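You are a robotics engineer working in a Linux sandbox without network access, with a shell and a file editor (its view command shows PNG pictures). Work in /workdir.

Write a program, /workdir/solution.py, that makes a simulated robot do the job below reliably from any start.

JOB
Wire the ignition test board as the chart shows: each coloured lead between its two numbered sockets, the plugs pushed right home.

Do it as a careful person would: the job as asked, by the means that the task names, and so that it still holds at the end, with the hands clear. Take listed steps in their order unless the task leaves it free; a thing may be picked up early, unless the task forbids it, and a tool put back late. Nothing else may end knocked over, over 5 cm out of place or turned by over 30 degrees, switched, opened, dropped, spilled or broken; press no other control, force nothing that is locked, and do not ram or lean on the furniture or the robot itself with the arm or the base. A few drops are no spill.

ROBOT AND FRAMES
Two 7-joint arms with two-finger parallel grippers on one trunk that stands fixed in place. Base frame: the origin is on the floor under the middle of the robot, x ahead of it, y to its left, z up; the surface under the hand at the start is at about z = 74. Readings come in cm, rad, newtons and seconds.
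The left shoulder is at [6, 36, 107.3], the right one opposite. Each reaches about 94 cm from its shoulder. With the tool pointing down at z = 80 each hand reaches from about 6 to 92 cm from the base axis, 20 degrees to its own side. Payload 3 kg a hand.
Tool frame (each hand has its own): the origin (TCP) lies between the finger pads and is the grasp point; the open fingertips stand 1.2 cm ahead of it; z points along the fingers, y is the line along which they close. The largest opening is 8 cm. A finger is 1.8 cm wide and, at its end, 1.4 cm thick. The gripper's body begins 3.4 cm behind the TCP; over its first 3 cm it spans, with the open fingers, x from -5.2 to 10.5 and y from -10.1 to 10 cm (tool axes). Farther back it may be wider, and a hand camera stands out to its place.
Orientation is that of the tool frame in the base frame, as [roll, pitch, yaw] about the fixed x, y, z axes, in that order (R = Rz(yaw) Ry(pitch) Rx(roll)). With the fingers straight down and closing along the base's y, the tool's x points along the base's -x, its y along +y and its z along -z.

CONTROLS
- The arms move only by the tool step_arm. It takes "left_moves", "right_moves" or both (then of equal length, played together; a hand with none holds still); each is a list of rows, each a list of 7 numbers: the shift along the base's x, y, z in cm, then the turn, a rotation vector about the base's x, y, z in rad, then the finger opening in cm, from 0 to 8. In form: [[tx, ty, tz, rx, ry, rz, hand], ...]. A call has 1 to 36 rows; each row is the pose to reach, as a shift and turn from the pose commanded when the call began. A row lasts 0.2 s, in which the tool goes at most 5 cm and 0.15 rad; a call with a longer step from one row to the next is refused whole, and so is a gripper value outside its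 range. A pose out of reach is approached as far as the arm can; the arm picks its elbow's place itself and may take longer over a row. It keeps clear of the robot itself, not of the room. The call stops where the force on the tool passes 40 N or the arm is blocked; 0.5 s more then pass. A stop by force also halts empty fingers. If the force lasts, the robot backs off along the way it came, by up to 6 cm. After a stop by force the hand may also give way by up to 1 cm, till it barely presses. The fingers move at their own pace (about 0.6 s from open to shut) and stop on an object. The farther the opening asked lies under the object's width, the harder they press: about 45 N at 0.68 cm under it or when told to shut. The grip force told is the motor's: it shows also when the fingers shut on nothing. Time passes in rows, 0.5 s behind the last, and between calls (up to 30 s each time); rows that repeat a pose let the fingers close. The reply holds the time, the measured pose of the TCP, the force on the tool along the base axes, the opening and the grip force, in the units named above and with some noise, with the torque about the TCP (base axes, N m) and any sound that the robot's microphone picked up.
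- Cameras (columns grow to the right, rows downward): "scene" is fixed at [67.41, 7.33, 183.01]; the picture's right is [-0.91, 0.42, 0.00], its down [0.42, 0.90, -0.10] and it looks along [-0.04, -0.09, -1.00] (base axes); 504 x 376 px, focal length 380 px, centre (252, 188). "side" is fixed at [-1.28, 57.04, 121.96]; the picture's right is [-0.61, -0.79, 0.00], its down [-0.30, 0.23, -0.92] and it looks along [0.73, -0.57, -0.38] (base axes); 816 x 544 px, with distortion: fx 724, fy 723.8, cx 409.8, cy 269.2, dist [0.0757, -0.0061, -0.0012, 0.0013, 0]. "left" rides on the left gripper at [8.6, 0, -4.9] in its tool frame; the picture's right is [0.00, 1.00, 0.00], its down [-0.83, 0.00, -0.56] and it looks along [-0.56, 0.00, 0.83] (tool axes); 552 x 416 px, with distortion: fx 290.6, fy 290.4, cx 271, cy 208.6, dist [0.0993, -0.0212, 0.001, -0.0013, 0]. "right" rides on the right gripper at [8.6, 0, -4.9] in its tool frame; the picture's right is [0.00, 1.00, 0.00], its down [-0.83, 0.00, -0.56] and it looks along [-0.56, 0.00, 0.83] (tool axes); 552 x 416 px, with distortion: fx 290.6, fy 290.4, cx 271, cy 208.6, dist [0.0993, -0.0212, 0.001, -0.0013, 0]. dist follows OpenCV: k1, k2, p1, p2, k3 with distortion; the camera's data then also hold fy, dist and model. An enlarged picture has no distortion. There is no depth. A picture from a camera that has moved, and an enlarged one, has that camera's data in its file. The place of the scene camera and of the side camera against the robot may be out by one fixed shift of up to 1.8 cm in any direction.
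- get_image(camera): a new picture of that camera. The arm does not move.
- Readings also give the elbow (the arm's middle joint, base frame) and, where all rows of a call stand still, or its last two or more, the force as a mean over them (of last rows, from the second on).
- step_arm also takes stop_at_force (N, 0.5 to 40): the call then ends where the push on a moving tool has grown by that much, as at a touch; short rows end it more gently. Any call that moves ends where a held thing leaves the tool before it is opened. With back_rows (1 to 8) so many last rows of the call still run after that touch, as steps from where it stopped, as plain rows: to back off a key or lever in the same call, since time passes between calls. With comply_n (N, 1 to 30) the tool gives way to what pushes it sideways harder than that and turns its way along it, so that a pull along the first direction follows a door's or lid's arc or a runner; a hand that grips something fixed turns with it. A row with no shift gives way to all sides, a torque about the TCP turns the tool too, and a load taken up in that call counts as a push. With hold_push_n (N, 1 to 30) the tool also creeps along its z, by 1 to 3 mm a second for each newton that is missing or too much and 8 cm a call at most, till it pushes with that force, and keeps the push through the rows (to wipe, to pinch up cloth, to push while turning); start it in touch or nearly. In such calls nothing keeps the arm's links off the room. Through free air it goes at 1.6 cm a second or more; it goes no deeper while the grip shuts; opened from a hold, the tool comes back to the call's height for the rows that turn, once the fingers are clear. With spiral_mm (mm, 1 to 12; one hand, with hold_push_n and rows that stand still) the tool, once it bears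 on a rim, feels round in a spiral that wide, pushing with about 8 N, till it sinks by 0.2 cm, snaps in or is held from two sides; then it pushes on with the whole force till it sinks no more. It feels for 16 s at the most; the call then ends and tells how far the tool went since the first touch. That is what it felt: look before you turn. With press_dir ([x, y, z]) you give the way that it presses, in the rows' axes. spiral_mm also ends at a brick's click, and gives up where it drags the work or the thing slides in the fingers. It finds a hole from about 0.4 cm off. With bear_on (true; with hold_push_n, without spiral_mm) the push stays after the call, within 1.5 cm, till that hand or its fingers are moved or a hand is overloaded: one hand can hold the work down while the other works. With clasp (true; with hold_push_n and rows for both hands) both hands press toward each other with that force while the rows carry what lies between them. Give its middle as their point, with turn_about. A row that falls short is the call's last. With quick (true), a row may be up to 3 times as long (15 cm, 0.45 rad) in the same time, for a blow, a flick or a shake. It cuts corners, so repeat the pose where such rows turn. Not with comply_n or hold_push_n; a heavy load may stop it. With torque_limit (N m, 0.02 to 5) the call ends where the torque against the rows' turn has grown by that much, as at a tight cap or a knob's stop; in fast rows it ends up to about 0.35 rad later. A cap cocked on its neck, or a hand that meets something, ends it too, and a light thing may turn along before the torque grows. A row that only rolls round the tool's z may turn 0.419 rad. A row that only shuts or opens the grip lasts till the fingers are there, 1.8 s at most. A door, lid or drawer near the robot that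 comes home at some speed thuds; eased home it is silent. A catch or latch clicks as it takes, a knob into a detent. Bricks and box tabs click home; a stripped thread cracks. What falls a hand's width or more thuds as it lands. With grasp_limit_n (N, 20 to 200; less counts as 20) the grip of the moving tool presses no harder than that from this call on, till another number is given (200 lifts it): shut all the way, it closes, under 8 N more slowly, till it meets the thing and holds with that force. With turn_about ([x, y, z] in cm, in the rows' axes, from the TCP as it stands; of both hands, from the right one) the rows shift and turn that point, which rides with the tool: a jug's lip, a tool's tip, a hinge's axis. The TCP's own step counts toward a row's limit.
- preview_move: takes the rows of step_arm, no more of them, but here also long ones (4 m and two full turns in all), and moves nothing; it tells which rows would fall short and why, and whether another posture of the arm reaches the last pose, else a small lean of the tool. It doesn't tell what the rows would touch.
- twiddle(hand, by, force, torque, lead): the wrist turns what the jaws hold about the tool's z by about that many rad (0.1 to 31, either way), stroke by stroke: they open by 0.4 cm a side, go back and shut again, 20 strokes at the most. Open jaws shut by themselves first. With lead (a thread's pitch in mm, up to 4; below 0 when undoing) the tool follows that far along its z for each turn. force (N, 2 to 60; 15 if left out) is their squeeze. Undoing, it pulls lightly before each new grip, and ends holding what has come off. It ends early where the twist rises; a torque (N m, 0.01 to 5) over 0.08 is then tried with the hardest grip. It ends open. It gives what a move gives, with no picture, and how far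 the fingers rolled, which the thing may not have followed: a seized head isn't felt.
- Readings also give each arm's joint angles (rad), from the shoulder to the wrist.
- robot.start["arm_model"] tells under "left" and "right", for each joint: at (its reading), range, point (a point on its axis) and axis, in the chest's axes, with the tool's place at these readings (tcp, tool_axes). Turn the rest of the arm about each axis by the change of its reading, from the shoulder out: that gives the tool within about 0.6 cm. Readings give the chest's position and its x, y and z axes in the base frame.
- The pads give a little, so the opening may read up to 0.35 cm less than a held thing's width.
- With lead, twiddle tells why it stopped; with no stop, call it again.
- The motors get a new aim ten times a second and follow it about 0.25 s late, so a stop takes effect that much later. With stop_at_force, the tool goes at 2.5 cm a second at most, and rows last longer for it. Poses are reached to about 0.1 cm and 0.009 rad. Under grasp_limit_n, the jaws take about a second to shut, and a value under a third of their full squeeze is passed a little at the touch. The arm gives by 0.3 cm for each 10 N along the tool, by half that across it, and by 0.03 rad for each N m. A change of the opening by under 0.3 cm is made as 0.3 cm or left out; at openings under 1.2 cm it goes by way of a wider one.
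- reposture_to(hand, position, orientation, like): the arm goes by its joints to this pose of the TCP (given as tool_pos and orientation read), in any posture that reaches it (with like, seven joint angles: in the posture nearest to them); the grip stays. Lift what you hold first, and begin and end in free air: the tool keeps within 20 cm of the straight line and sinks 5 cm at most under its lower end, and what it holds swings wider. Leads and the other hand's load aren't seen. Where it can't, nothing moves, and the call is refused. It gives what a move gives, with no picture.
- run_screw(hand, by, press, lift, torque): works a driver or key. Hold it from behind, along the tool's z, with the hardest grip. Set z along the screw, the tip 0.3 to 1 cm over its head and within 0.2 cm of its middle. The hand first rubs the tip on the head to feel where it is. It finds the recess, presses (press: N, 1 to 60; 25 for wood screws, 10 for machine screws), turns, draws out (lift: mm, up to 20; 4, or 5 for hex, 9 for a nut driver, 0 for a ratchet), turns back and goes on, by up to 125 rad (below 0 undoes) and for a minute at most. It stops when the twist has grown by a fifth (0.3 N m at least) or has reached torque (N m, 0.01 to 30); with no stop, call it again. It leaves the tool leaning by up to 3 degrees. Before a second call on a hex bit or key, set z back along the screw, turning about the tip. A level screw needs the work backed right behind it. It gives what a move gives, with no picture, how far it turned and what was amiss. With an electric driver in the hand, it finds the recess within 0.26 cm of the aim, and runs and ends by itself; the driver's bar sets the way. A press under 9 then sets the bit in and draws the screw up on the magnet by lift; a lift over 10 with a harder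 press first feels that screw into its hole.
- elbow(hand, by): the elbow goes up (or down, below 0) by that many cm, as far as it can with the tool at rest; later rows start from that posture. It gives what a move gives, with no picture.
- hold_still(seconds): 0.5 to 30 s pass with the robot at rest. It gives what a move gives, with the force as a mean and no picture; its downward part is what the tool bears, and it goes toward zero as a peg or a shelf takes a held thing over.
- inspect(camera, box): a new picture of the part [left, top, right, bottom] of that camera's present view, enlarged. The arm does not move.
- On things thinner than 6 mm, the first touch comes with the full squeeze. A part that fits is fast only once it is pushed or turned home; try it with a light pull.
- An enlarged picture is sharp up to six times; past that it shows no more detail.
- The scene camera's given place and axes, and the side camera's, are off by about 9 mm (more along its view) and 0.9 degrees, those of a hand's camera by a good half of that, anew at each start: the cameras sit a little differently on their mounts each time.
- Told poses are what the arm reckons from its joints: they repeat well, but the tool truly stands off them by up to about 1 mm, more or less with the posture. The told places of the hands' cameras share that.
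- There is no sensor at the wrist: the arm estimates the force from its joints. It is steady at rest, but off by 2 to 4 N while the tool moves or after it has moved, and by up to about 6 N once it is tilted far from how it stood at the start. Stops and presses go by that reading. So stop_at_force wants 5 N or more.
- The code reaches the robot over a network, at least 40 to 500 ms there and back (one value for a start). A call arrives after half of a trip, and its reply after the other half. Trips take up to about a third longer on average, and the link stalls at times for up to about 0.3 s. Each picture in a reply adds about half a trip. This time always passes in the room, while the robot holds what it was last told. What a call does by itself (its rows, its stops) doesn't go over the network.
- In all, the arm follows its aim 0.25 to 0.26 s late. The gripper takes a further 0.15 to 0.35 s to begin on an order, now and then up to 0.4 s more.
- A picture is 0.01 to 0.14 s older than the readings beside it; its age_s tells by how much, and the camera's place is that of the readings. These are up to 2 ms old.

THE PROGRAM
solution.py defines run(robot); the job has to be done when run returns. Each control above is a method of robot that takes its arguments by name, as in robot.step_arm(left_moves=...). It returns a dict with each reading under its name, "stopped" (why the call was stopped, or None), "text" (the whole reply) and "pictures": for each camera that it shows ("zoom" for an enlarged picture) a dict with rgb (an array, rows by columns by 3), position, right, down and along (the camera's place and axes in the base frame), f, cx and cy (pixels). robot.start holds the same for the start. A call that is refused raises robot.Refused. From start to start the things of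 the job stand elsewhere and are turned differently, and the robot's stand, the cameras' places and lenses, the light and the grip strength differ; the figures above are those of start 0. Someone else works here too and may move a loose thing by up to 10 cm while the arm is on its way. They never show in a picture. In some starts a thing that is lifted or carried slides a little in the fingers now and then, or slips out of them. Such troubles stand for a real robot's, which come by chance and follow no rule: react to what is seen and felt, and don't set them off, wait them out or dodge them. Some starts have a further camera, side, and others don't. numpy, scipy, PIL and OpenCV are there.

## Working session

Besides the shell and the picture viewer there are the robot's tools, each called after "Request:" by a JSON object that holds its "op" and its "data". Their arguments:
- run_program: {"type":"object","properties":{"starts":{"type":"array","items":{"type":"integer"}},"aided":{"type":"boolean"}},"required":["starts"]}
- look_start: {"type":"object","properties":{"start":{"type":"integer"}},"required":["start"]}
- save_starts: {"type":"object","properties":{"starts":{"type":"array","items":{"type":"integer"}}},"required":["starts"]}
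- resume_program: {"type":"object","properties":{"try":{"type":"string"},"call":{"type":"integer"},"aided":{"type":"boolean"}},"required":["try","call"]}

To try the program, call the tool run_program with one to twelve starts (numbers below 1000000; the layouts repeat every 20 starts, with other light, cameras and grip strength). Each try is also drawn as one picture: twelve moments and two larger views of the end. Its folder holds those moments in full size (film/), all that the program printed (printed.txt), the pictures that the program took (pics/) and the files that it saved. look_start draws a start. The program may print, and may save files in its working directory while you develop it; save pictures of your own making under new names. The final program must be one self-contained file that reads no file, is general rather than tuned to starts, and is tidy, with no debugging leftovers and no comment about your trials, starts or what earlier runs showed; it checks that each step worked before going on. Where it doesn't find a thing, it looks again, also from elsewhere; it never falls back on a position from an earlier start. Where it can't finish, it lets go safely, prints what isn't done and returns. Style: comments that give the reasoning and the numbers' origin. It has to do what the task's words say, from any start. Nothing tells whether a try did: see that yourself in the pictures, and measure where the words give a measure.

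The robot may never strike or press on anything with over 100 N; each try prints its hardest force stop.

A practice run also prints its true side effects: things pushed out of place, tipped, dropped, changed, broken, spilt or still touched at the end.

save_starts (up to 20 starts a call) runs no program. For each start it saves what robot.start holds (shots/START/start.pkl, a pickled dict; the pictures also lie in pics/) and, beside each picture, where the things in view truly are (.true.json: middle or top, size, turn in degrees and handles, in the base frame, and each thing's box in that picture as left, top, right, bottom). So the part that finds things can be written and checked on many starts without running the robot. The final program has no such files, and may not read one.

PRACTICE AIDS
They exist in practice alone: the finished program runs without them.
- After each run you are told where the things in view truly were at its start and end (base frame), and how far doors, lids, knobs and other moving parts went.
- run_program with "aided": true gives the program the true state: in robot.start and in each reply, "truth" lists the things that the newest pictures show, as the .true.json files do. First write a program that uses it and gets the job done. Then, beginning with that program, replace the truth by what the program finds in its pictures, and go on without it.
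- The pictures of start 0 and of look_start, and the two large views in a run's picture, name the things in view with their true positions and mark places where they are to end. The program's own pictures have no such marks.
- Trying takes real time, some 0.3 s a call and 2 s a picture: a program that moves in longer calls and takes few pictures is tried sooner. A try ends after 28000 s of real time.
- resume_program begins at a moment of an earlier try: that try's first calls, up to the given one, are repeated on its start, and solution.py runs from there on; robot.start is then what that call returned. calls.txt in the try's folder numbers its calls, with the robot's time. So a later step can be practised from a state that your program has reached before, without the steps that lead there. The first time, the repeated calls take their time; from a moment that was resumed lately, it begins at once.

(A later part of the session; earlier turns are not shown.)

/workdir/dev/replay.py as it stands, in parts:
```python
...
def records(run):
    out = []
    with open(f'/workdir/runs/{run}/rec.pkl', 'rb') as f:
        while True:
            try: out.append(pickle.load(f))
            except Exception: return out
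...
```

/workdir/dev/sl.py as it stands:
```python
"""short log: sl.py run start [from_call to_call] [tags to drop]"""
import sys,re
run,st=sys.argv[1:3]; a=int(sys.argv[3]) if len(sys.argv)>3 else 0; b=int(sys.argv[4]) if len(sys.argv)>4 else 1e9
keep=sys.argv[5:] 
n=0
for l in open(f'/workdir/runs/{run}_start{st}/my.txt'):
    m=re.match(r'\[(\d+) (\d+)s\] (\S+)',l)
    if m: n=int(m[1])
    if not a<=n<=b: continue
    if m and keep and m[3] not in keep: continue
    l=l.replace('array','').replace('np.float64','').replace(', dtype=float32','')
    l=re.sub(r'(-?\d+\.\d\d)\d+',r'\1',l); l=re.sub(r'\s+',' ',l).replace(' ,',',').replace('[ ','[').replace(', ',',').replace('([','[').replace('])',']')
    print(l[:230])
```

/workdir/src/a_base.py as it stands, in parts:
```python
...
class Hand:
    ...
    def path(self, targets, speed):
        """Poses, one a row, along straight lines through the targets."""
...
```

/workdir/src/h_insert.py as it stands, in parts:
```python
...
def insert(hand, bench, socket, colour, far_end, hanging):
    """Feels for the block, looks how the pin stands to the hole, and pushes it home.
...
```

```bash
cd /workdir && cat > dev/odd.py <<'EOF'
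"""odd.py run [starts]: hard stops, leans, sounds, reach notes"""
import sys,re; sys.path.insert(0,'dev')
from replay import *
for d in sorted(glob.glob(f'runs/{sys.argv[1]}_start*'),key=lambda s:int(s.split('start')[1])):
    if sys.argv[2:] and d.split('start')[1] not in sys.argv[2:]: continue
    out=[]
    for n,c,kw,r in records(d[5:]):
        h='left' if 'left_moves' in kw else 'right' if 'right_moves' in kw else kw.get('hand'); p=np.round(r[h+'_tool_pos']).astype(int) if h and h+'_tool_pos' in r else ''
        for l in r.get('text','').split('\n'):
            if 'leant' in l or 'passed its limit' in l or 'blocked' in l or 'held thing' in l or ('heard' in l and l!='heard: snap') or ('reach' in l and c!='elbow'): out.append(f'  {n} {c[:5]} {p} {l[:120]}')
    print(d[5:]); print('\n'.join(out[:12]))
EOF
python3 dev/odd.py 015 7 0 13; for s in 7 0 13; do python3 dev/sl.py 015 $s 0 9999 picked push | cut -c1-150 | awk '{ $2=""; print }' | tr '\n' ';' | sed 's/push True/\n P/g' | cut -c1-160 | head -14; done
```

```text
015_start0

015_start7
  119 step_ [32  5 80] stopped in row 9 (left hand): the force on the tool passed its limit at 40 N (the readings are from after the stop); the
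015_start13

The  says: {'red': [1,8],'blue': [2,9],'yellow': [5,7],'green': [10,12],'white': [3,6],'black': [4,11]};[55  picked -0.00 1.06 [47.44 33.71 75.4 ] [1.6 -1.2 1.4
 P [-0.03 -0.00 -0.94 ] 0.96 0.63 [-2.8 -0.7 4.3] 1.1 [[43.8,40.2,74.6],90),[40.0,17.9,79.2],1)];[97  picked -0.00 1.06 [44.03 40.04 75.42] [1.2 -2.1 1.8];[120 
 P [-0.02 0.03 -0.96 ] 0.95 0.63 [3.6 -0.2 0.3] 1.1 [[31.8,5.2,79.2],1),[40.0,17.9,79.2],1)];[134  picked 0.16 1.03 [35.74 33.82 75.43] [1.8 -0.9 -0.9];[159  
 P [-0.03 -0.01 -0.94 ] 0.87 0.67 [1.7 -0.2 0.9] 1.08 [[42.5,42.1,74.6],90),[40.1,21.3,79.2],2)];[174  picked 0.01 1.06 [42.62 42.02 75.27] [1. -1.5 -0.8];[195 
 P [0.01 -0.00 -0.92 ] 0.93 0.62 [0.3 -1. 0.5] 1.1 [[31.9,8.6,79.2],1),[40.0,21.3,79.2],1)];[225  picked 0.15 1.06 [34.91 44.84 75.36] [1.8 -2.1 -0.7];[249  
 P [-0.09 0.02 -0.94 ] 0.93 0.62 [-0.8 -0.5 2.8] 1.1 [[32.0,19.7,79.2],1),[41.8,43.7,74.6],90)];[267  picked 0.02 1.06 [41.8 43.77 75.37] [0.9 -1.7 -1. ];[289  
 P [-0.04 -0.02 -0.96 ] 0.95 0.59 [2.5 -0.8 -0.1] 1.1 [[32.0,19.7,79.2],0),[39.9,14.5,79.2],1)];[309  picked -0.0 1.03 [47.91 -21.93 75.41] [-0.1 2. 1. ];[332  
 P [-0.01 -0.00 -0.9 ] 0.93 0.57 [1.4 -0.1 1.4] 1.1 [[41.3,-30.1,74.6],90),[31.6,-8.0,79.2],1)];[354  picked 0.04 1.03 [41.21 -29.88 75.43] [1.8 0.9 1.1];[375  
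 P [-0.01 0.04 -0.95 ] 0.96 0.68 [1.4 1.4 -0.2] 1.06 [[31.8,1.8,79.2],1),[31.6,-8.0,79.2],1)];[397  picked 0.08 1.06 [35.86 -19.88 75.32] [0.4 2.1 0.4];[423  
 P [-0.03 -0.01 -0.93 ] 0.93 0.62 [0. 0.3 0.2] 1.1 [[42.6,-30.6,74.6],90),[39.7,-8.1,79.2],1)];[438  picked 0.10 1.06 [42.59 -30.47 75.42] [-0.9 -0.2 0.2];[461 
 P [-0.05 0.09 -0.92 ] 0.92 0.61 [0.1 0. -1. ] 1.08 [[32.0,16.3,79.2],2),[39.6,-8.1,79.2],1)];[475  picked -0.00 1.03 [51.26 -23.16 75.45] [0.4 2. 0.1];[499  
 P [-0.02 0.05 -0.94 ] 0.96 0.66 [0.4 -1.2 -0.7] 1.1 [];[514  picked 0.04 1.06 [40.77 -28.37 75.34] [1.1 0.3 -1.2];[534  
 P [-0.04 0.00 -0.95 ] 0.96 0.62 [1.1 0.4 1. ] 1.1 [];All  plugs are home.;cpu ;
The  says: {'red': [1,8],'blue': [2,9],'yellow': [5,7],'green': [10,12],'white': [3,6],'black': [4,11]};[55  picked -0.00 1.05 [66.63 20.62 75.29] [-2.1 -1.2 -3
 P [-0.06 0.03 -0.94 ] 0.95 0.61 [-2.4 1.4 0.5] 1.1 [[63.5,8.0,79.2],2),[63.9,34.2,74.6],90)];[94  picked 0.03 1.05 [63.85 34.05 75.29] [-0.8 0.1 -1.6];[115  
 P [-0.02 0.00 -0.96 ] 0.98 0.65 [-2. -0.3 -2.5] 1.09 [[63.5,8.0,79.2],1),[55.5,-4.8,79.2],1)];[129  picked 0.06 1.05 [55.35 18.52 75.28] [-1.3 -1.5 -1.9];[153 
 P [-0.03 -0.00 -0.93 ] 0.95 0.64 [-2.3 0.5 -0.8] 1.09 [[68.3,32.2,74.6],90),[63.5,11.4,79.2],1)];[171  picked -0.00 1.05 [68.28 32. 75.32] [-1.4 -1.1 -2.9];[19
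 P [0.00 -0.04 -0.95 ] 0.96 0.62 [-2.4 2.2 -1.2] 1.09 [[55.5,-1.4,79.2],1),[63.5,11.4,79.2],1)];[221  picked -0.00 1.05 [72.35 28.16 75.23] [-0.9 -1. -2.2];[245
 P [-0.06 0.01 -0.96 ] 0.98 0.62 [-3.2 1.4 0.5] 1.07 [[55.5,9.7,79.2],1),[65.3,31.7,74.6],90)];[263  picked -0.00 1.05 [65.21 31.53 75.27] [-0.5 -0.4 -0.2];[284
 P [-0.00 -0.01 -0.95 ] 0.98 0.63 [-1.3 -0.5 1.8] 1.05 [[55.5,9.7,79.2],1),[63.5,4.6,79.2],0)];[303  picked -0.00 1.05 [55.86 -32.47 75.26] [-0.4 -0.1 0.4];[327
 P [-0.01 -0.00 -0.93 ] 0.92 0.60 [-4. 2. 2.2] 1.09 [[63.6,-18.0,79.2],2),[64.6,-40.3,74.6],90)];[342  picked 0.07 1.04 [64.83 -40.15 75.56] [2.6 -0.3 6. ];[365
 P [-0.05 0.02 -0.97 ] 0.98 0.63 [1.1 0.4 0.1] 1.09 [[63.5,-18.0,79.2],1),[55.5,6.3,79.2],1)];[379  picked -0.00 1.05 [68.27 -32.08 75.26] [-0.6 0.1 -0.4];[401 
 P [-0.01 0.00 -0.93 ] 1.01 0.54 [-0.5 -2. 0.2] 1.1 [[55.5,-18.0,79.2],1),[64.0,-40.5,74.6],90)];[416  picked -0.00 1.05 [64. -40.4 75.26] [0.3 -0.1 -0.2];[439 
 P [-0.04 0.02 -0.9 ] 1.04 0.57 [-0.5 -0.5 1.8] 1.09 [[55.5,-18.0,79.2],1),[55.5,-8.2,79.2],1)];[466  picked 0.08 1.05 [60.12 -47.3 75.27] [-0.3 -0.1 -0.1];[490
 P [-0.05 0.03 -0.92 ] 0.95 0.69 [-0.5 -0.6 2.8] 1.09 [];[508  picked -0.00 1.05 [64.12 -37.28 75.26] [-0.3 1.4 -1.2];[531  
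 P [-0.02 -0.05 -0.92 ] 0.93 0.63 [0.4 0.9 -0.5] 1.09 [];All  plugs are home.;cpu ;
The  says: {'red': [1,8],'blue': [2,9],'yellow': [5,7],'green': [10,12],'white': [3,6],'black': [4,11]};[55  picked -0.00 1.07 [43.1 18.56 75.29] [-2.2 -0.2 -0.
 P [-0.02 -0.01 -0.97 ] 0.95 0.63 [0.6 -0.4 1.8] 1.09 [[46.3,30.1,74.6],90),[43.7,9.8,79.2],1)];[97  picked 0.09 1.04 [46.6 30.08 75.3 ] [-0.6 -0.3 -0.1];[120  
 P [-0.11 0.02 -0.92 ] 0.92 0.64 [0.1 0.2 1.1] 1.12 [[36.0,-3.2,79.2],2),[43.7,9.8,79.2],1)];[134  picked -0.0 1.07 [46.22 18.4 75.3 ] [0.5 -0.3 -0.8];[156  
 P [0.01 -0.00 -0.92 ] 0.93 0.61 [0.2 0. 1. ] 1.12 [[43.8,6.4,79.2],2),[45.6,33.1,74.6],90)];[171  picked -0.00 1.07 [45.74 33.02 75.31] [-0.2 0.9 0.8];[193  
 P [-0.10 0.01 -0.96 ] 0.99 0.59 [-0.7 -0.2 0.5] 1.09 [[43.8,6.4,79.2],1),[36.1,-6.6,79.2],1)];[220  picked 0.07 1.07 [40.05 33.2 75.29] [1.1 0.3 -0.4];[243  
 P [-0.1 0.05 -0.95] 0.99 0.61 [-1.4 0.8 2.5] 1.09 [[35.8,7.9,79.2],1),[47.9,27.7,74.6],90)];[258  picked -0.00 1.07 [48.07 27.53 75.34] [0.1 -0.2 -0.4];[279  
 P [-0.00 -0.05 -0.93 ] 0.95 0.65 [-0.2 0.1 0.1] 1.09 [[35.7,7.9,79.2],2),[43.9,3.0,79.2],0)];[299  picked -0.00 1.04 [48.68 -36.4 75.38] [-0.2 0.5 0.9];[323  
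 P [-0.03 0. -0.94 ] 0.93 0.59 [-0.1 0.4 2.4] 1.09 [[45.8,-41.3,74.6],90),[36.3,-19.8,79.2],1)];[338  picked 0.09 1.04 [45.65 -41.12 75.54] [-1.2 0.2 6.5];[361 
 P [-0.06 0.03 -0.94 ] 1.01 0.58 [-0.2 -0.8 4.9] 1.09 [[36.1,-10.0,79.2],0),[36.3,-19.8,79.2],0)];[375  picked 0.09 1.07 [39.31 -32.38 75.32] [0.1 -0.1 0.8];[39
 P [-0.02 -0.01 -0.95 ] 0.93 0.60 [0.6 0.6 2.5] 1.12 [[47.1,-41.8,74.6],90),[44.3,-19.6,79.2],1)];[413  picked 0.03 1.04 [47.09 -41.59 75.41] [0. -0.8 0.6];[437
 P [-0.03 0.06 -0.96 ] 0.98 0.61 [-0.9 -0.3 2.5] 1.09 [[35.9,4.5,79.2],2),[44.3,-19.6,79.2],0)];[467  picked 0.08 1.04 [38.82 -44.52 75.37] [-0.2 0. 1.6];[495  
 P [-0.07 0.05 -0.92 ] 0.96 0.65 [-2.8 1.3 2.1] 1.09 [];[510  picked -0.00 1.07 [46.67 -38.18 75.34] [-0.7 0.2 1.6];[533  
 P [-0.02 -0.01 -0.91 ] 1.02 0.60 [0.2 1.1 2.1] 1.09 [];All  plugs are home.;cpu ;
```

```bash
cd /workdir && ls src dev runs | head -120 && wc -l src/*.py && cat dev/build.sh
```

```text
dev:
base0.py
blk.py
blk2.py
build.sh
dist.py
ed.py
emp.py
emp2.py
far.py
far2.py
farpics.py
ft.py
geo0.py
hook.py
jq.py
kin.py
lg.py
m.py
mock.py
mont.py
odd.py
out.py
rc.py
replay.py
res.py
sl.py
src_013
t1.py
t10.py
t11.py
t12.py
t13.py
t14.py
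t15.py
t16.py
t2.py
t3.py
t4.py
t5.py
t6.py
t7.py
t8.py
t9.py
tint.py
truths.py
wind.py
x1.py
x2.py
x3.py
x4.py

runs:
002_start2
003_start2
004_start2
005_start2
006_start2
006_start22
007_start102
007_start2
007_start22
007_start42
007_start62
007_start82
008_start102
008_start122
008_start142
008_start2
008_start22
008_start42
008_start62
008_start82
009_start122
009_start2
009_start42
009_start82
010_start200
010_start201
010_start204
010_start205
010_start207
010_start208
010_start210
010_start214
010_start215
010_start217
010_start218
010_start219
011_start1
011_start104
011_start110
011_start25
011_start27
011_start3
011_start42
011_start48
011_start66
011_start74
011_start80
011_start97
012_start25
013_start0
013_start1
013_start11
013_start12
013_start13
013_start15
013_start3
013_start4
013_start5
013_start6
013_start7
013_start9
014_start0
015_start0
015_start13
015_start7
015_start8

  427 src/a_base.py
  166 src/b_survey.py
   88 src/c_chart.py
   96 src/d_room.py
  154 src/e_find.py
  150 src/f_pick.py
   98 src/g_turn.py
  268 src/h_insert.py
  141 src/i_main.py
 1588 total
#!/bin/sh
# usage: build.sh [extra files]  -> solution.py with the development hook
cd /workdir && cat src/*.py "$@" dev/hook.py > solution.py && python3 -m py_compile solution.py
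```

```bash
cd /workdir && cat src/a_base.py
```

```text
"""Wires the ignition test board as its chart shows."""
import collections
import contextlib
import functools
import itertools

import cv2
import numpy as np
from scipy.optimize import least_squares, linear_sum_assignment
from scipy.sparse.csgraph import dijkstra
from scipy.spatial.distance import cdist
from scipy.spatial.transform import Rotation

UP = np.array([0.0, 0.0, 1.0])


class Trouble(Exception):
    """A step did not work; the caller decides whether to try again."""


# ---------------------------------------------------------------- geometry

def turn(axis, degrees):
    return Rotation.from_euler(axis, degrees, degrees=True).as_matrix()


def tool_axes(yaw, lean=0.0):
    """Axes of a tool whose camera looks along the heading `yaw` (degrees).

    With lean 0 the fingers point straight down. A positive lean swings them
    toward the heading and lowers the camera, a negative one raises it.
    """
    return turn("z", yaw) @ turn("y", -lean) @ np.diag([-1.0, 1.0, -1.0])


def yaw_and_lean(pose):
    yaw = heading(pose.axes[:, 1]) - 90
    return yaw, np.degrees(np.arctan2(pose.axes[:, 2] @ level(yaw), -pose.axes[2, 2]))


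def unit(v):
    v = np.asarray(v, float)
    return v / np.maximum(np.linalg.norm(v, axis=-1, keepdims=True), 1e-9)


def dot(a, b):
    return np.sum(a * b, axis=-1)


def heading(v):
    return np.degrees(np.arctan2(v[1], v[0]))


def level(degrees):
    """Horizontal unit vectors with these headings."""
    angle = np.radians(degrees)
    return np.stack([np.cos(angle), np.sin(angle), 0 * angle], axis=-1)


class Frame:
    """A place and three axes, given in the base frame."""

    def __init__(self, origin, axes):
        self.origin = np.array(origin, float)
        self.axes = np.array(axes, float)

    def to_base(self, points):
        return np.asarray(points, float) @ self.axes.T + self.origin

    def to_local(self, points):
        return (np.asarray(points, float) - self.origin) @ self.axes

    def shifted(self, by):
        return Frame(self.origin + by, self.axes)

    @staticmethod
    def placing(local_point, at, axes):
        """The frame with these axes that has its point `local_point` at `at`."""
        return Frame(np.asarray(at, float) - axes @ np.asarray(local_point, float), axes)


def grid(xs, ys, z=0.0):
    """Points of a plane as an array of len(xs) rows and len(ys) columns."""
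    x, y = np.meshgrid(xs, ys, indexing="ij")
    return np.stack([x, y, np.full(x.shape, z)], axis=-1)


def disc(outer, inner=-1.0):
    """Structuring element: a disc or a ring, radii in pixels."""
    reach = np.arange(-int(outer), int(outer) + 1)
    r = np.hypot(*np.meshgrid(reach, reach))
    return ((r <= outer) & (r > inner)).astype(np.uint8)


def corners(low, high):
    return np.array(list(itertools.product(*zip(low, high))), float)


def wrap(degrees, middle=0.0):
    """The same angle within half a turn of `middle`."""
    return (degrees - middle + 180) % 360 - 180 + middle


def ramp(value, low, high):
    return np.clip((value - low) / (high - low), 0, 1)


def climb(score, start, steps, rounds, reach=2):
    """Best parameters near `start` and their score, by a grid that halves each round.

    `score` rates many parameter rows at once.
    """
    best, steps = np.array(start, float), np.array(steps, float)
    for _ in range(rounds):
        offsets = np.array(list(itertools.product(range(-reach, reach + 1), repeat=len(best))))
        trials = best + offsets * steps
        values = score(trials)
        best, steps, reach = trials[values.argmax()], steps / 2, min(reach, 2)
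    return best, values.max()


# ---------------------------------------------------------------- pictures

HUES = ("red", "blue", "yellow", "green")
COLOURS = HUES + ("white", "black")


def hue_maps(relative):
    """Likeness to each hue and to no hue at all, and the log brightness.

    Colours come relative to the cream of the socket blocks, which takes out the
    camera's cast. In log(R/G), log(G/B) the wood then lies at (0.17, 0.2), red at
    (0.9, 0), blue (-0.35, -0.6), yellow (0.1, 0.9), green (-0.7, 0.4), and white and
    black near (-0.04, -0.08). The limits lie about half way between.
    """
    logs = np.log(relative + 0.04).astype(np.float32)
    u, v = logs[..., 0] - logs[..., 1], logs[..., 1] - logs[..., 2]
    return {"red": ramp(u - abs(v), 0.25, 0.6),
            "blue": ramp(-v - 0.3 * u, 0.3, 0.5),
            "yellow": ramp(v - abs(u - 0.1), 0.3, 0.58),
            "green": ramp(v - 2 * u, 0.3, 0.7) * ramp(-u, 0.1, 0.25),
            "plain": 1 - ramp(np.hypot(u + 0.04, v + 0.08), 0.17, 0.29)}, logs.mean(axis=-1)


class View:
    """A hand camera's picture, with the error of the camera's mount taken out."""

    def __init__(self, picture, hand):
        self.rgb = picture["rgb"].astype(np.float32)
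        told = np.array([picture["right"], picture["down"], picture["along"]], float).T
        self.told = Frame(picture["position"], Rotation.from_matrix(told).as_matrix())
        self.focal = np.array([picture["f"], picture.get("fy", picture["f"])])
        self.centre = np.array([picture["cx"], picture["cy"]])
        self.dist = np.array(picture.get("dist", np.zeros(5)), float)
        self.hand, self.tool, self.opening = hand, hand.pose, hand.width
        self.correct(hand.mount_error)

    def correct(self, error):
        self.camera = Frame(self.told.to_base(error[:3]),
                            self.told.axes @ Rotation.from_rotvec(error[3:]).as_matrix())

    def project(self, points):
        """Pixels of base-frame points; far outside the picture for those not in view."""
        q = self.camera.to_local(points)
        depth = np.maximum(q[..., 2], 1e-6)
        x, y = q[..., 0] / depth, q[..., 1] / depth
        r2 = np.minimum(x * x + y * y, 2.5)  # the lens polynomial folds back farther out
        k1, k2, p1, p2, k3 = self.dist
        radial = 1 + r2 * (k1 + r2 * (k2 + r2 * k3))
        bent = np.stack([x * radial + 2 * p1 * x * y + p2 * (r2 + 2 * x * x),
                         y * radial + 2 * p2 * x * y + p1 * (r2 + 2 * y * y)], axis=-1)
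        return np.where(r2[..., None] < 2.5, bent * self.focal + self.centre, -1e4)

    def sample(self, image, points):
        """Values of `image` (laid out like the picture) at these points; NaN outside."""
        pixels = self.project(points).astype(np.float32)
        flat = pixels.reshape(-1, 2)
        padded = np.pad(flat, ((0, -len(flat) % 256), (0, 0))).reshape(-1, 256, 2)
        values = cv2.remap(image, padded, None, cv2.INTER_LINEAR, borderValue=(np.nan,) * 4)
        return values.reshape(-1, *image.shape[2:])[:len(flat)].reshape(
            pixels.shape[:-1] + image.shape[2:])

    def without_fingers(self, image):
        """A copy of `image` with NaN where the camera's own fingers are."""
        hidden = np.zeros(image.shape[:2], np.uint8)
        for side in (-1, 1):
            inner = self.opening / 2 - 0.2
            finger = np.vstack([corners((-1.1, inner, 1.4), (1.1, inner + 1.9, -0.7)),
                                corners((-1.4, inner, -2.2), (1.4, inner + 3.1, -3.4))])
            pixels = self.project(self.tool.to_base(finger * (1, side, 1)))
            pixels = pixels[pixels[:, 0] > -1e3].astype(np.int32)
            cv2.fillConvexPoly(hidden, cv2.convexHull(pixels), 1)
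        result = image.copy()
        result[hidden > 0] = np.nan
        return result

    def grey(self):
        return self.without_fingers(self.rgb.mean(axis=2))

    def tints(self):
        """For each lead colour and for "wood", how much each pixel looks like it, 0 to 1."""
        relative = (self.rgb / self.hand.cream).astype(np.float32)
        hues, light = hue_maps(relative)
        wood = 1.001 - np.max(list(hues.values()), axis=0)

        def of_wood(image):     # white and black count against the wood near by
            return cv2.blur(image * wood, (121, 121)) / cv2.blur(wood, (121, 121))

        light -= of_wood(light)
        # Blur takes the plain hue from a thin white cord, but leaves it bright. Shaded wood
        # is as dark as a glint on black plastic, but keeps half of its red over its blue.
        warmth = relative[..., 0] - 0.887 * relative[..., 2]
        warmth /= np.maximum(of_wood(warmth), 0.02)
        plain, hueless = hues.pop("plain"), 1 - np.max(list(hues.values()), axis=0)
        hues.update(white=np.maximum(plain * ramp(light, 0.1, 0.35), hueless * ramp(light, 0.35, 0.7)),
                    black=hueless * ramp(warmth, 0.57, 0.25) * ramp(light, 0.2, -0.1), wood=wood)
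        return {name: self.without_fingers(cv2.GaussianBlur(image, (0, 0), 0.7))
                for name, image in hues.items()}


# ---------------------------------------------------------------- the robot

ROW_SHIFT = 4.5     # cm a row; the robot allows 5
ROW_TURN = 0.135    # rad a row; the robot allows 0.15
ROW_ROLL = 0.35     # rad a row about the fingers' own axis; the robot allows 0.419
CARRY = 3.0         # cm a row with a lead in the hand; faster would whip its far end about
MAX_ROWS = 36
SHOULDER = np.array([6.0, 36.0, 107.3])
NEAREST_REACH = 28.0    # how near to its shoulder a hand that points down can come
CAMERA = np.array([8.6, 0.0, -4.9])     # in the tool frame


class Hand:
    """One arm with its gripper and camera. `side` is 1 for the left, -1 for the right."""

    def __init__(self, robot, name, side):
        self.robot, self.name, self.side = robot, name, side
        self.shoulder = SHOULDER * (1, side, 1)
        self.reading = robot.start
        self.opening = min(8.0, self.width)
        self.mount_error = np.zeros(6)
        self.cream = np.full(3, 200.0)  # how its camera sees the socket blocks
        self.other = None
        self.heard_pop = False          # the sound of a plug that leaves its socket
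        self.view = View(robot.start["pictures"][name], self)

    @property
    def pose(self):
        return Frame(self.reading[self.name + "_tool_pos"],
                     Rotation.from_euler("xyz", self.reading[self.name + "_orientation"]).as_matrix())

    @property
    def width(self):
        return self.reading[self.name + "_width"]

    @property
    def force(self):
        return np.array(self.reading[self.name + "_contact_force"])

    @property
    def joints(self):
        return self.reading[self.name + "_joint angles"]

    def heard(self, sound):
        return any(line.startswith("heard") and sound in line
                   for line in self.reading["text"].splitlines())

    def call(self, control, **arguments):
        try:
            self.reading = self.other.reading = control(**arguments)
        except self.robot.Refused as refusal:
            raise Trouble(f"{self.name} hand: {refusal}") from refusal
        if self.heard("pop"):
            self.heard_pop = True
            note("POP", self.pose.origin, self.width)
        return self.reading

    def check_reached(self, goal):
        if "out of reach" in self.reading["text"] and self.distance_to(goal) > 0.5:
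            raise Trouble(f"the {self.name} hand cannot reach {np.round(goal.origin)}")

    def path(self, targets, speed):
        """Poses, one a row, along straight lines through the targets."""
        poses, last = [], self.pose
        for target in targets:
            shift = target.origin - last.origin
            spin = Rotation.from_matrix(target.axes @ last.axes.T).as_rotvec()
            rolls = not shift.any() and np.allclose(target.axes[:, 2], last.axes[:, 2])
            count = max(1, int(np.ceil(max(
                np.linalg.norm(shift) / speed,
                np.linalg.norm(spin) / (ROW_ROLL if rolls else ROW_TURN)))))
            poses += [Frame(last.origin + shift * k / count,
                            Rotation.from_rotvec(spin * k / count).as_matrix() @ last.axes)
                      for k in range(1, count + 1)]
            last = target
        return poses

    def rows(self, poses):
        start = self.pose
        return [[*map(float, pose.origin - start.origin),
                 *map(float, Rotation.from_matrix(pose.axes @ start.axes.T).as_rotvec()),
                 float(self.opening)] for pose in poses]

    def move(self, *targets, opening=None, speed=ROW_SHIFT):
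        """Goes through the targets in free air; raises Trouble if it does not get there."""
        if opening is not None:
            self.opening = opening
        poses = self.path(targets, speed)
        while poses:
            rows = self.rows(poses[:MAX_ROWS])
            # A row's turn is a rotation vector, which flips over at half a turn.
            rows = rows[:1] + list(itertools.takewhile(
                lambda row: np.linalg.norm(row[3:6]) < 2.9, rows[1:]))
            reply = self.call(self.robot.step_arm, **{self.name + "_moves": rows})
            goal, poses = poses[len(rows) - 1], poses[len(rows):]
            if reply["stopped"]:
                raise Trouble(f"{self.name} hand: {reply['stopped']}")
            self.check_reached(goal)
            if poses:
                poses = self.path(poses[:1], ROW_SHIFT) + poses[1:]

    def reach(self, place):
        return np.linalg.norm((place - self.shoulder)[:2])

    def easiest_yaw(self, place):
        """The middle of the wrist's range there; it turns 164 degrees either way."""
        return heading(place - self.shoulder) - 45 * self.side

    def wrist_turn(self, pose):
        return abs(wrap(yaw_and_lean(pose)[0] - self.easiest_yaw(pose.origin)))

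    def travel(self, *targets, **options):
        """Like move, but the wrist turns the way round that its range allows."""
        def values(pose):
            yaw, lean = yaw_and_lean(pose)
            return np.array([*pose.origin, wrap(yaw, self.easiest_yaw(pose.origin)), lean])

        poses = []
        for start, end in itertools.pairwise(map(values, (self.pose, *targets))):
            parts = int(abs(end - start)[3:].max() / 50) + 1
            poses += [Frame(step[:3], tool_axes(*step[3:]))
                      for step in np.linspace(start, end, parts + 1)[1:]]
        self.move(*poses, **options)

    def raise_elbow(self):
        """Close to the shoulder the arm swings its elbow aside; this puts it back on top."""
        wrist = self.pose.to_base((0, 0, -21))
        aside = unit(np.cross(UP, wrist - self.shoulder))
        off = (self.reading[self.name + "_elbow"] - self.shoulder) @ aside
        if abs(off) > 10:
            with contextlib.suppress(Trouble):
                self.call(self.robot.elbow, hand=self.name, by=25)
            note("elbow", self.name, off, (self.reading[self.name + "_elbow"] - self.shoulder) @ aside, self.joints)

    def unwind(self, y, limit):
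        """Turns the first and third joints back if they have crept against each other.

        They do that whenever the upper arm passes the vertical, and in the end they run
        into their stops. The cure is safest where the upper arm stands upright, since the
        tool then stays put. By the arm's model that is 43.3 cm from the shoulder and
        18.3 cm below it.
        """
        if abs(self.joints[2]) > limit:
            note("unwind", self.name, self.joints)
            aside = y - self.shoulder[1]
            pose = Frame(self.shoulder + (np.sqrt(43.3 ** 2 - aside ** 2), aside, -18.3), tool_axes(0))
            (self.travel if abs(self.pose.axes[2, 1]) < 0.5 else self.move)(
                pose.shifted((-3, 0, 5)), pose, speed=CARRY)
            with contextlib.suppress(Trouble):
                self.call(self.robot.elbow, hand=self.name, by=25)
            note("raised", self.joints)
            with contextlib.suppress(Trouble):
                first, _, third, *rest = self.joints
                self.call(self.robot.reposture_to, hand=self.name,
                          position=self.reading[self.name + "_tool_pos"],
                          orientation=self.reading[self.name + "_orientation"],
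                          like=[float(np.angle(np.exp(1j * (first + third)))), 0.0, 0.0, *rest])
            note("unwound", self.joints, self.distance_to(pose))

    def distance_to(self, target):
        """How far the hand is from a pose; a turn counts as its arc at 5 cm."""
        spin = Rotation.from_matrix(target.axes @ self.pose.axes.T).magnitude()
        return max(np.linalg.norm(target.origin - self.pose.origin), 5 * spin)

    def settle(self, target, within=0.05):
        """A move ends some 0.1 cm off; repeating it takes that out."""
        for _ in range(2):
            if self.distance_to(target) > within:
                self.move(target)

    def grip(self, opening):
        self.opening = opening
        still = [0.0] * 6 + [float(opening)]
        self.call(self.robot.step_arm, **{self.name + "_moves": [still, still]})
        return self.width

    def feel(self, *targets, force, step=0.5):
        """Moves slowly through the targets; True if that force stopped it on the way."""
        poses = self.path(targets, step)[:MAX_ROWS]
        reply = self.call(self.robot.step_arm, stop_at_force=force,
                          **{self.name + "_moves": self.rows(poses)})
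        if not reply["stopped"]:
            self.check_reached(poses[-1])
        return bool(reply["stopped"])

    def look(self):
        picture = self.robot.get_image(camera=self.name)["pictures"][self.name]
        self.view = View(picture, self)
        return self.view

    def zoom(self, point, span):
        """An enlarged picture that is `span` cm high at that point."""
        last = self.view
        last.correct(self.mount_error)
        point = last.tool.to_base(self.pose.to_local(point))  # the camera rides with the tool
        size = np.array(last.rgb.shape[1::-1], float)
        scale = span * last.focal[1] / last.camera.to_local(point)[2] / size[1]
        half = size * np.clip(scale, 1 / 6, 0.9) / 2
        middle = np.clip(last.project(point), half, size - half - 1)
        box = [int(v) for v in (*(middle - half), *(middle + half))]
        return View(self.robot.inspect(camera=self.name, box=box)["pictures"]["zoom"], self)

    def home(self):
        """In front of its own shoulder, clear of the bench and of the other arm."""
        return Frame((42, 40 * self.side, 102), tool_axes(0))
```

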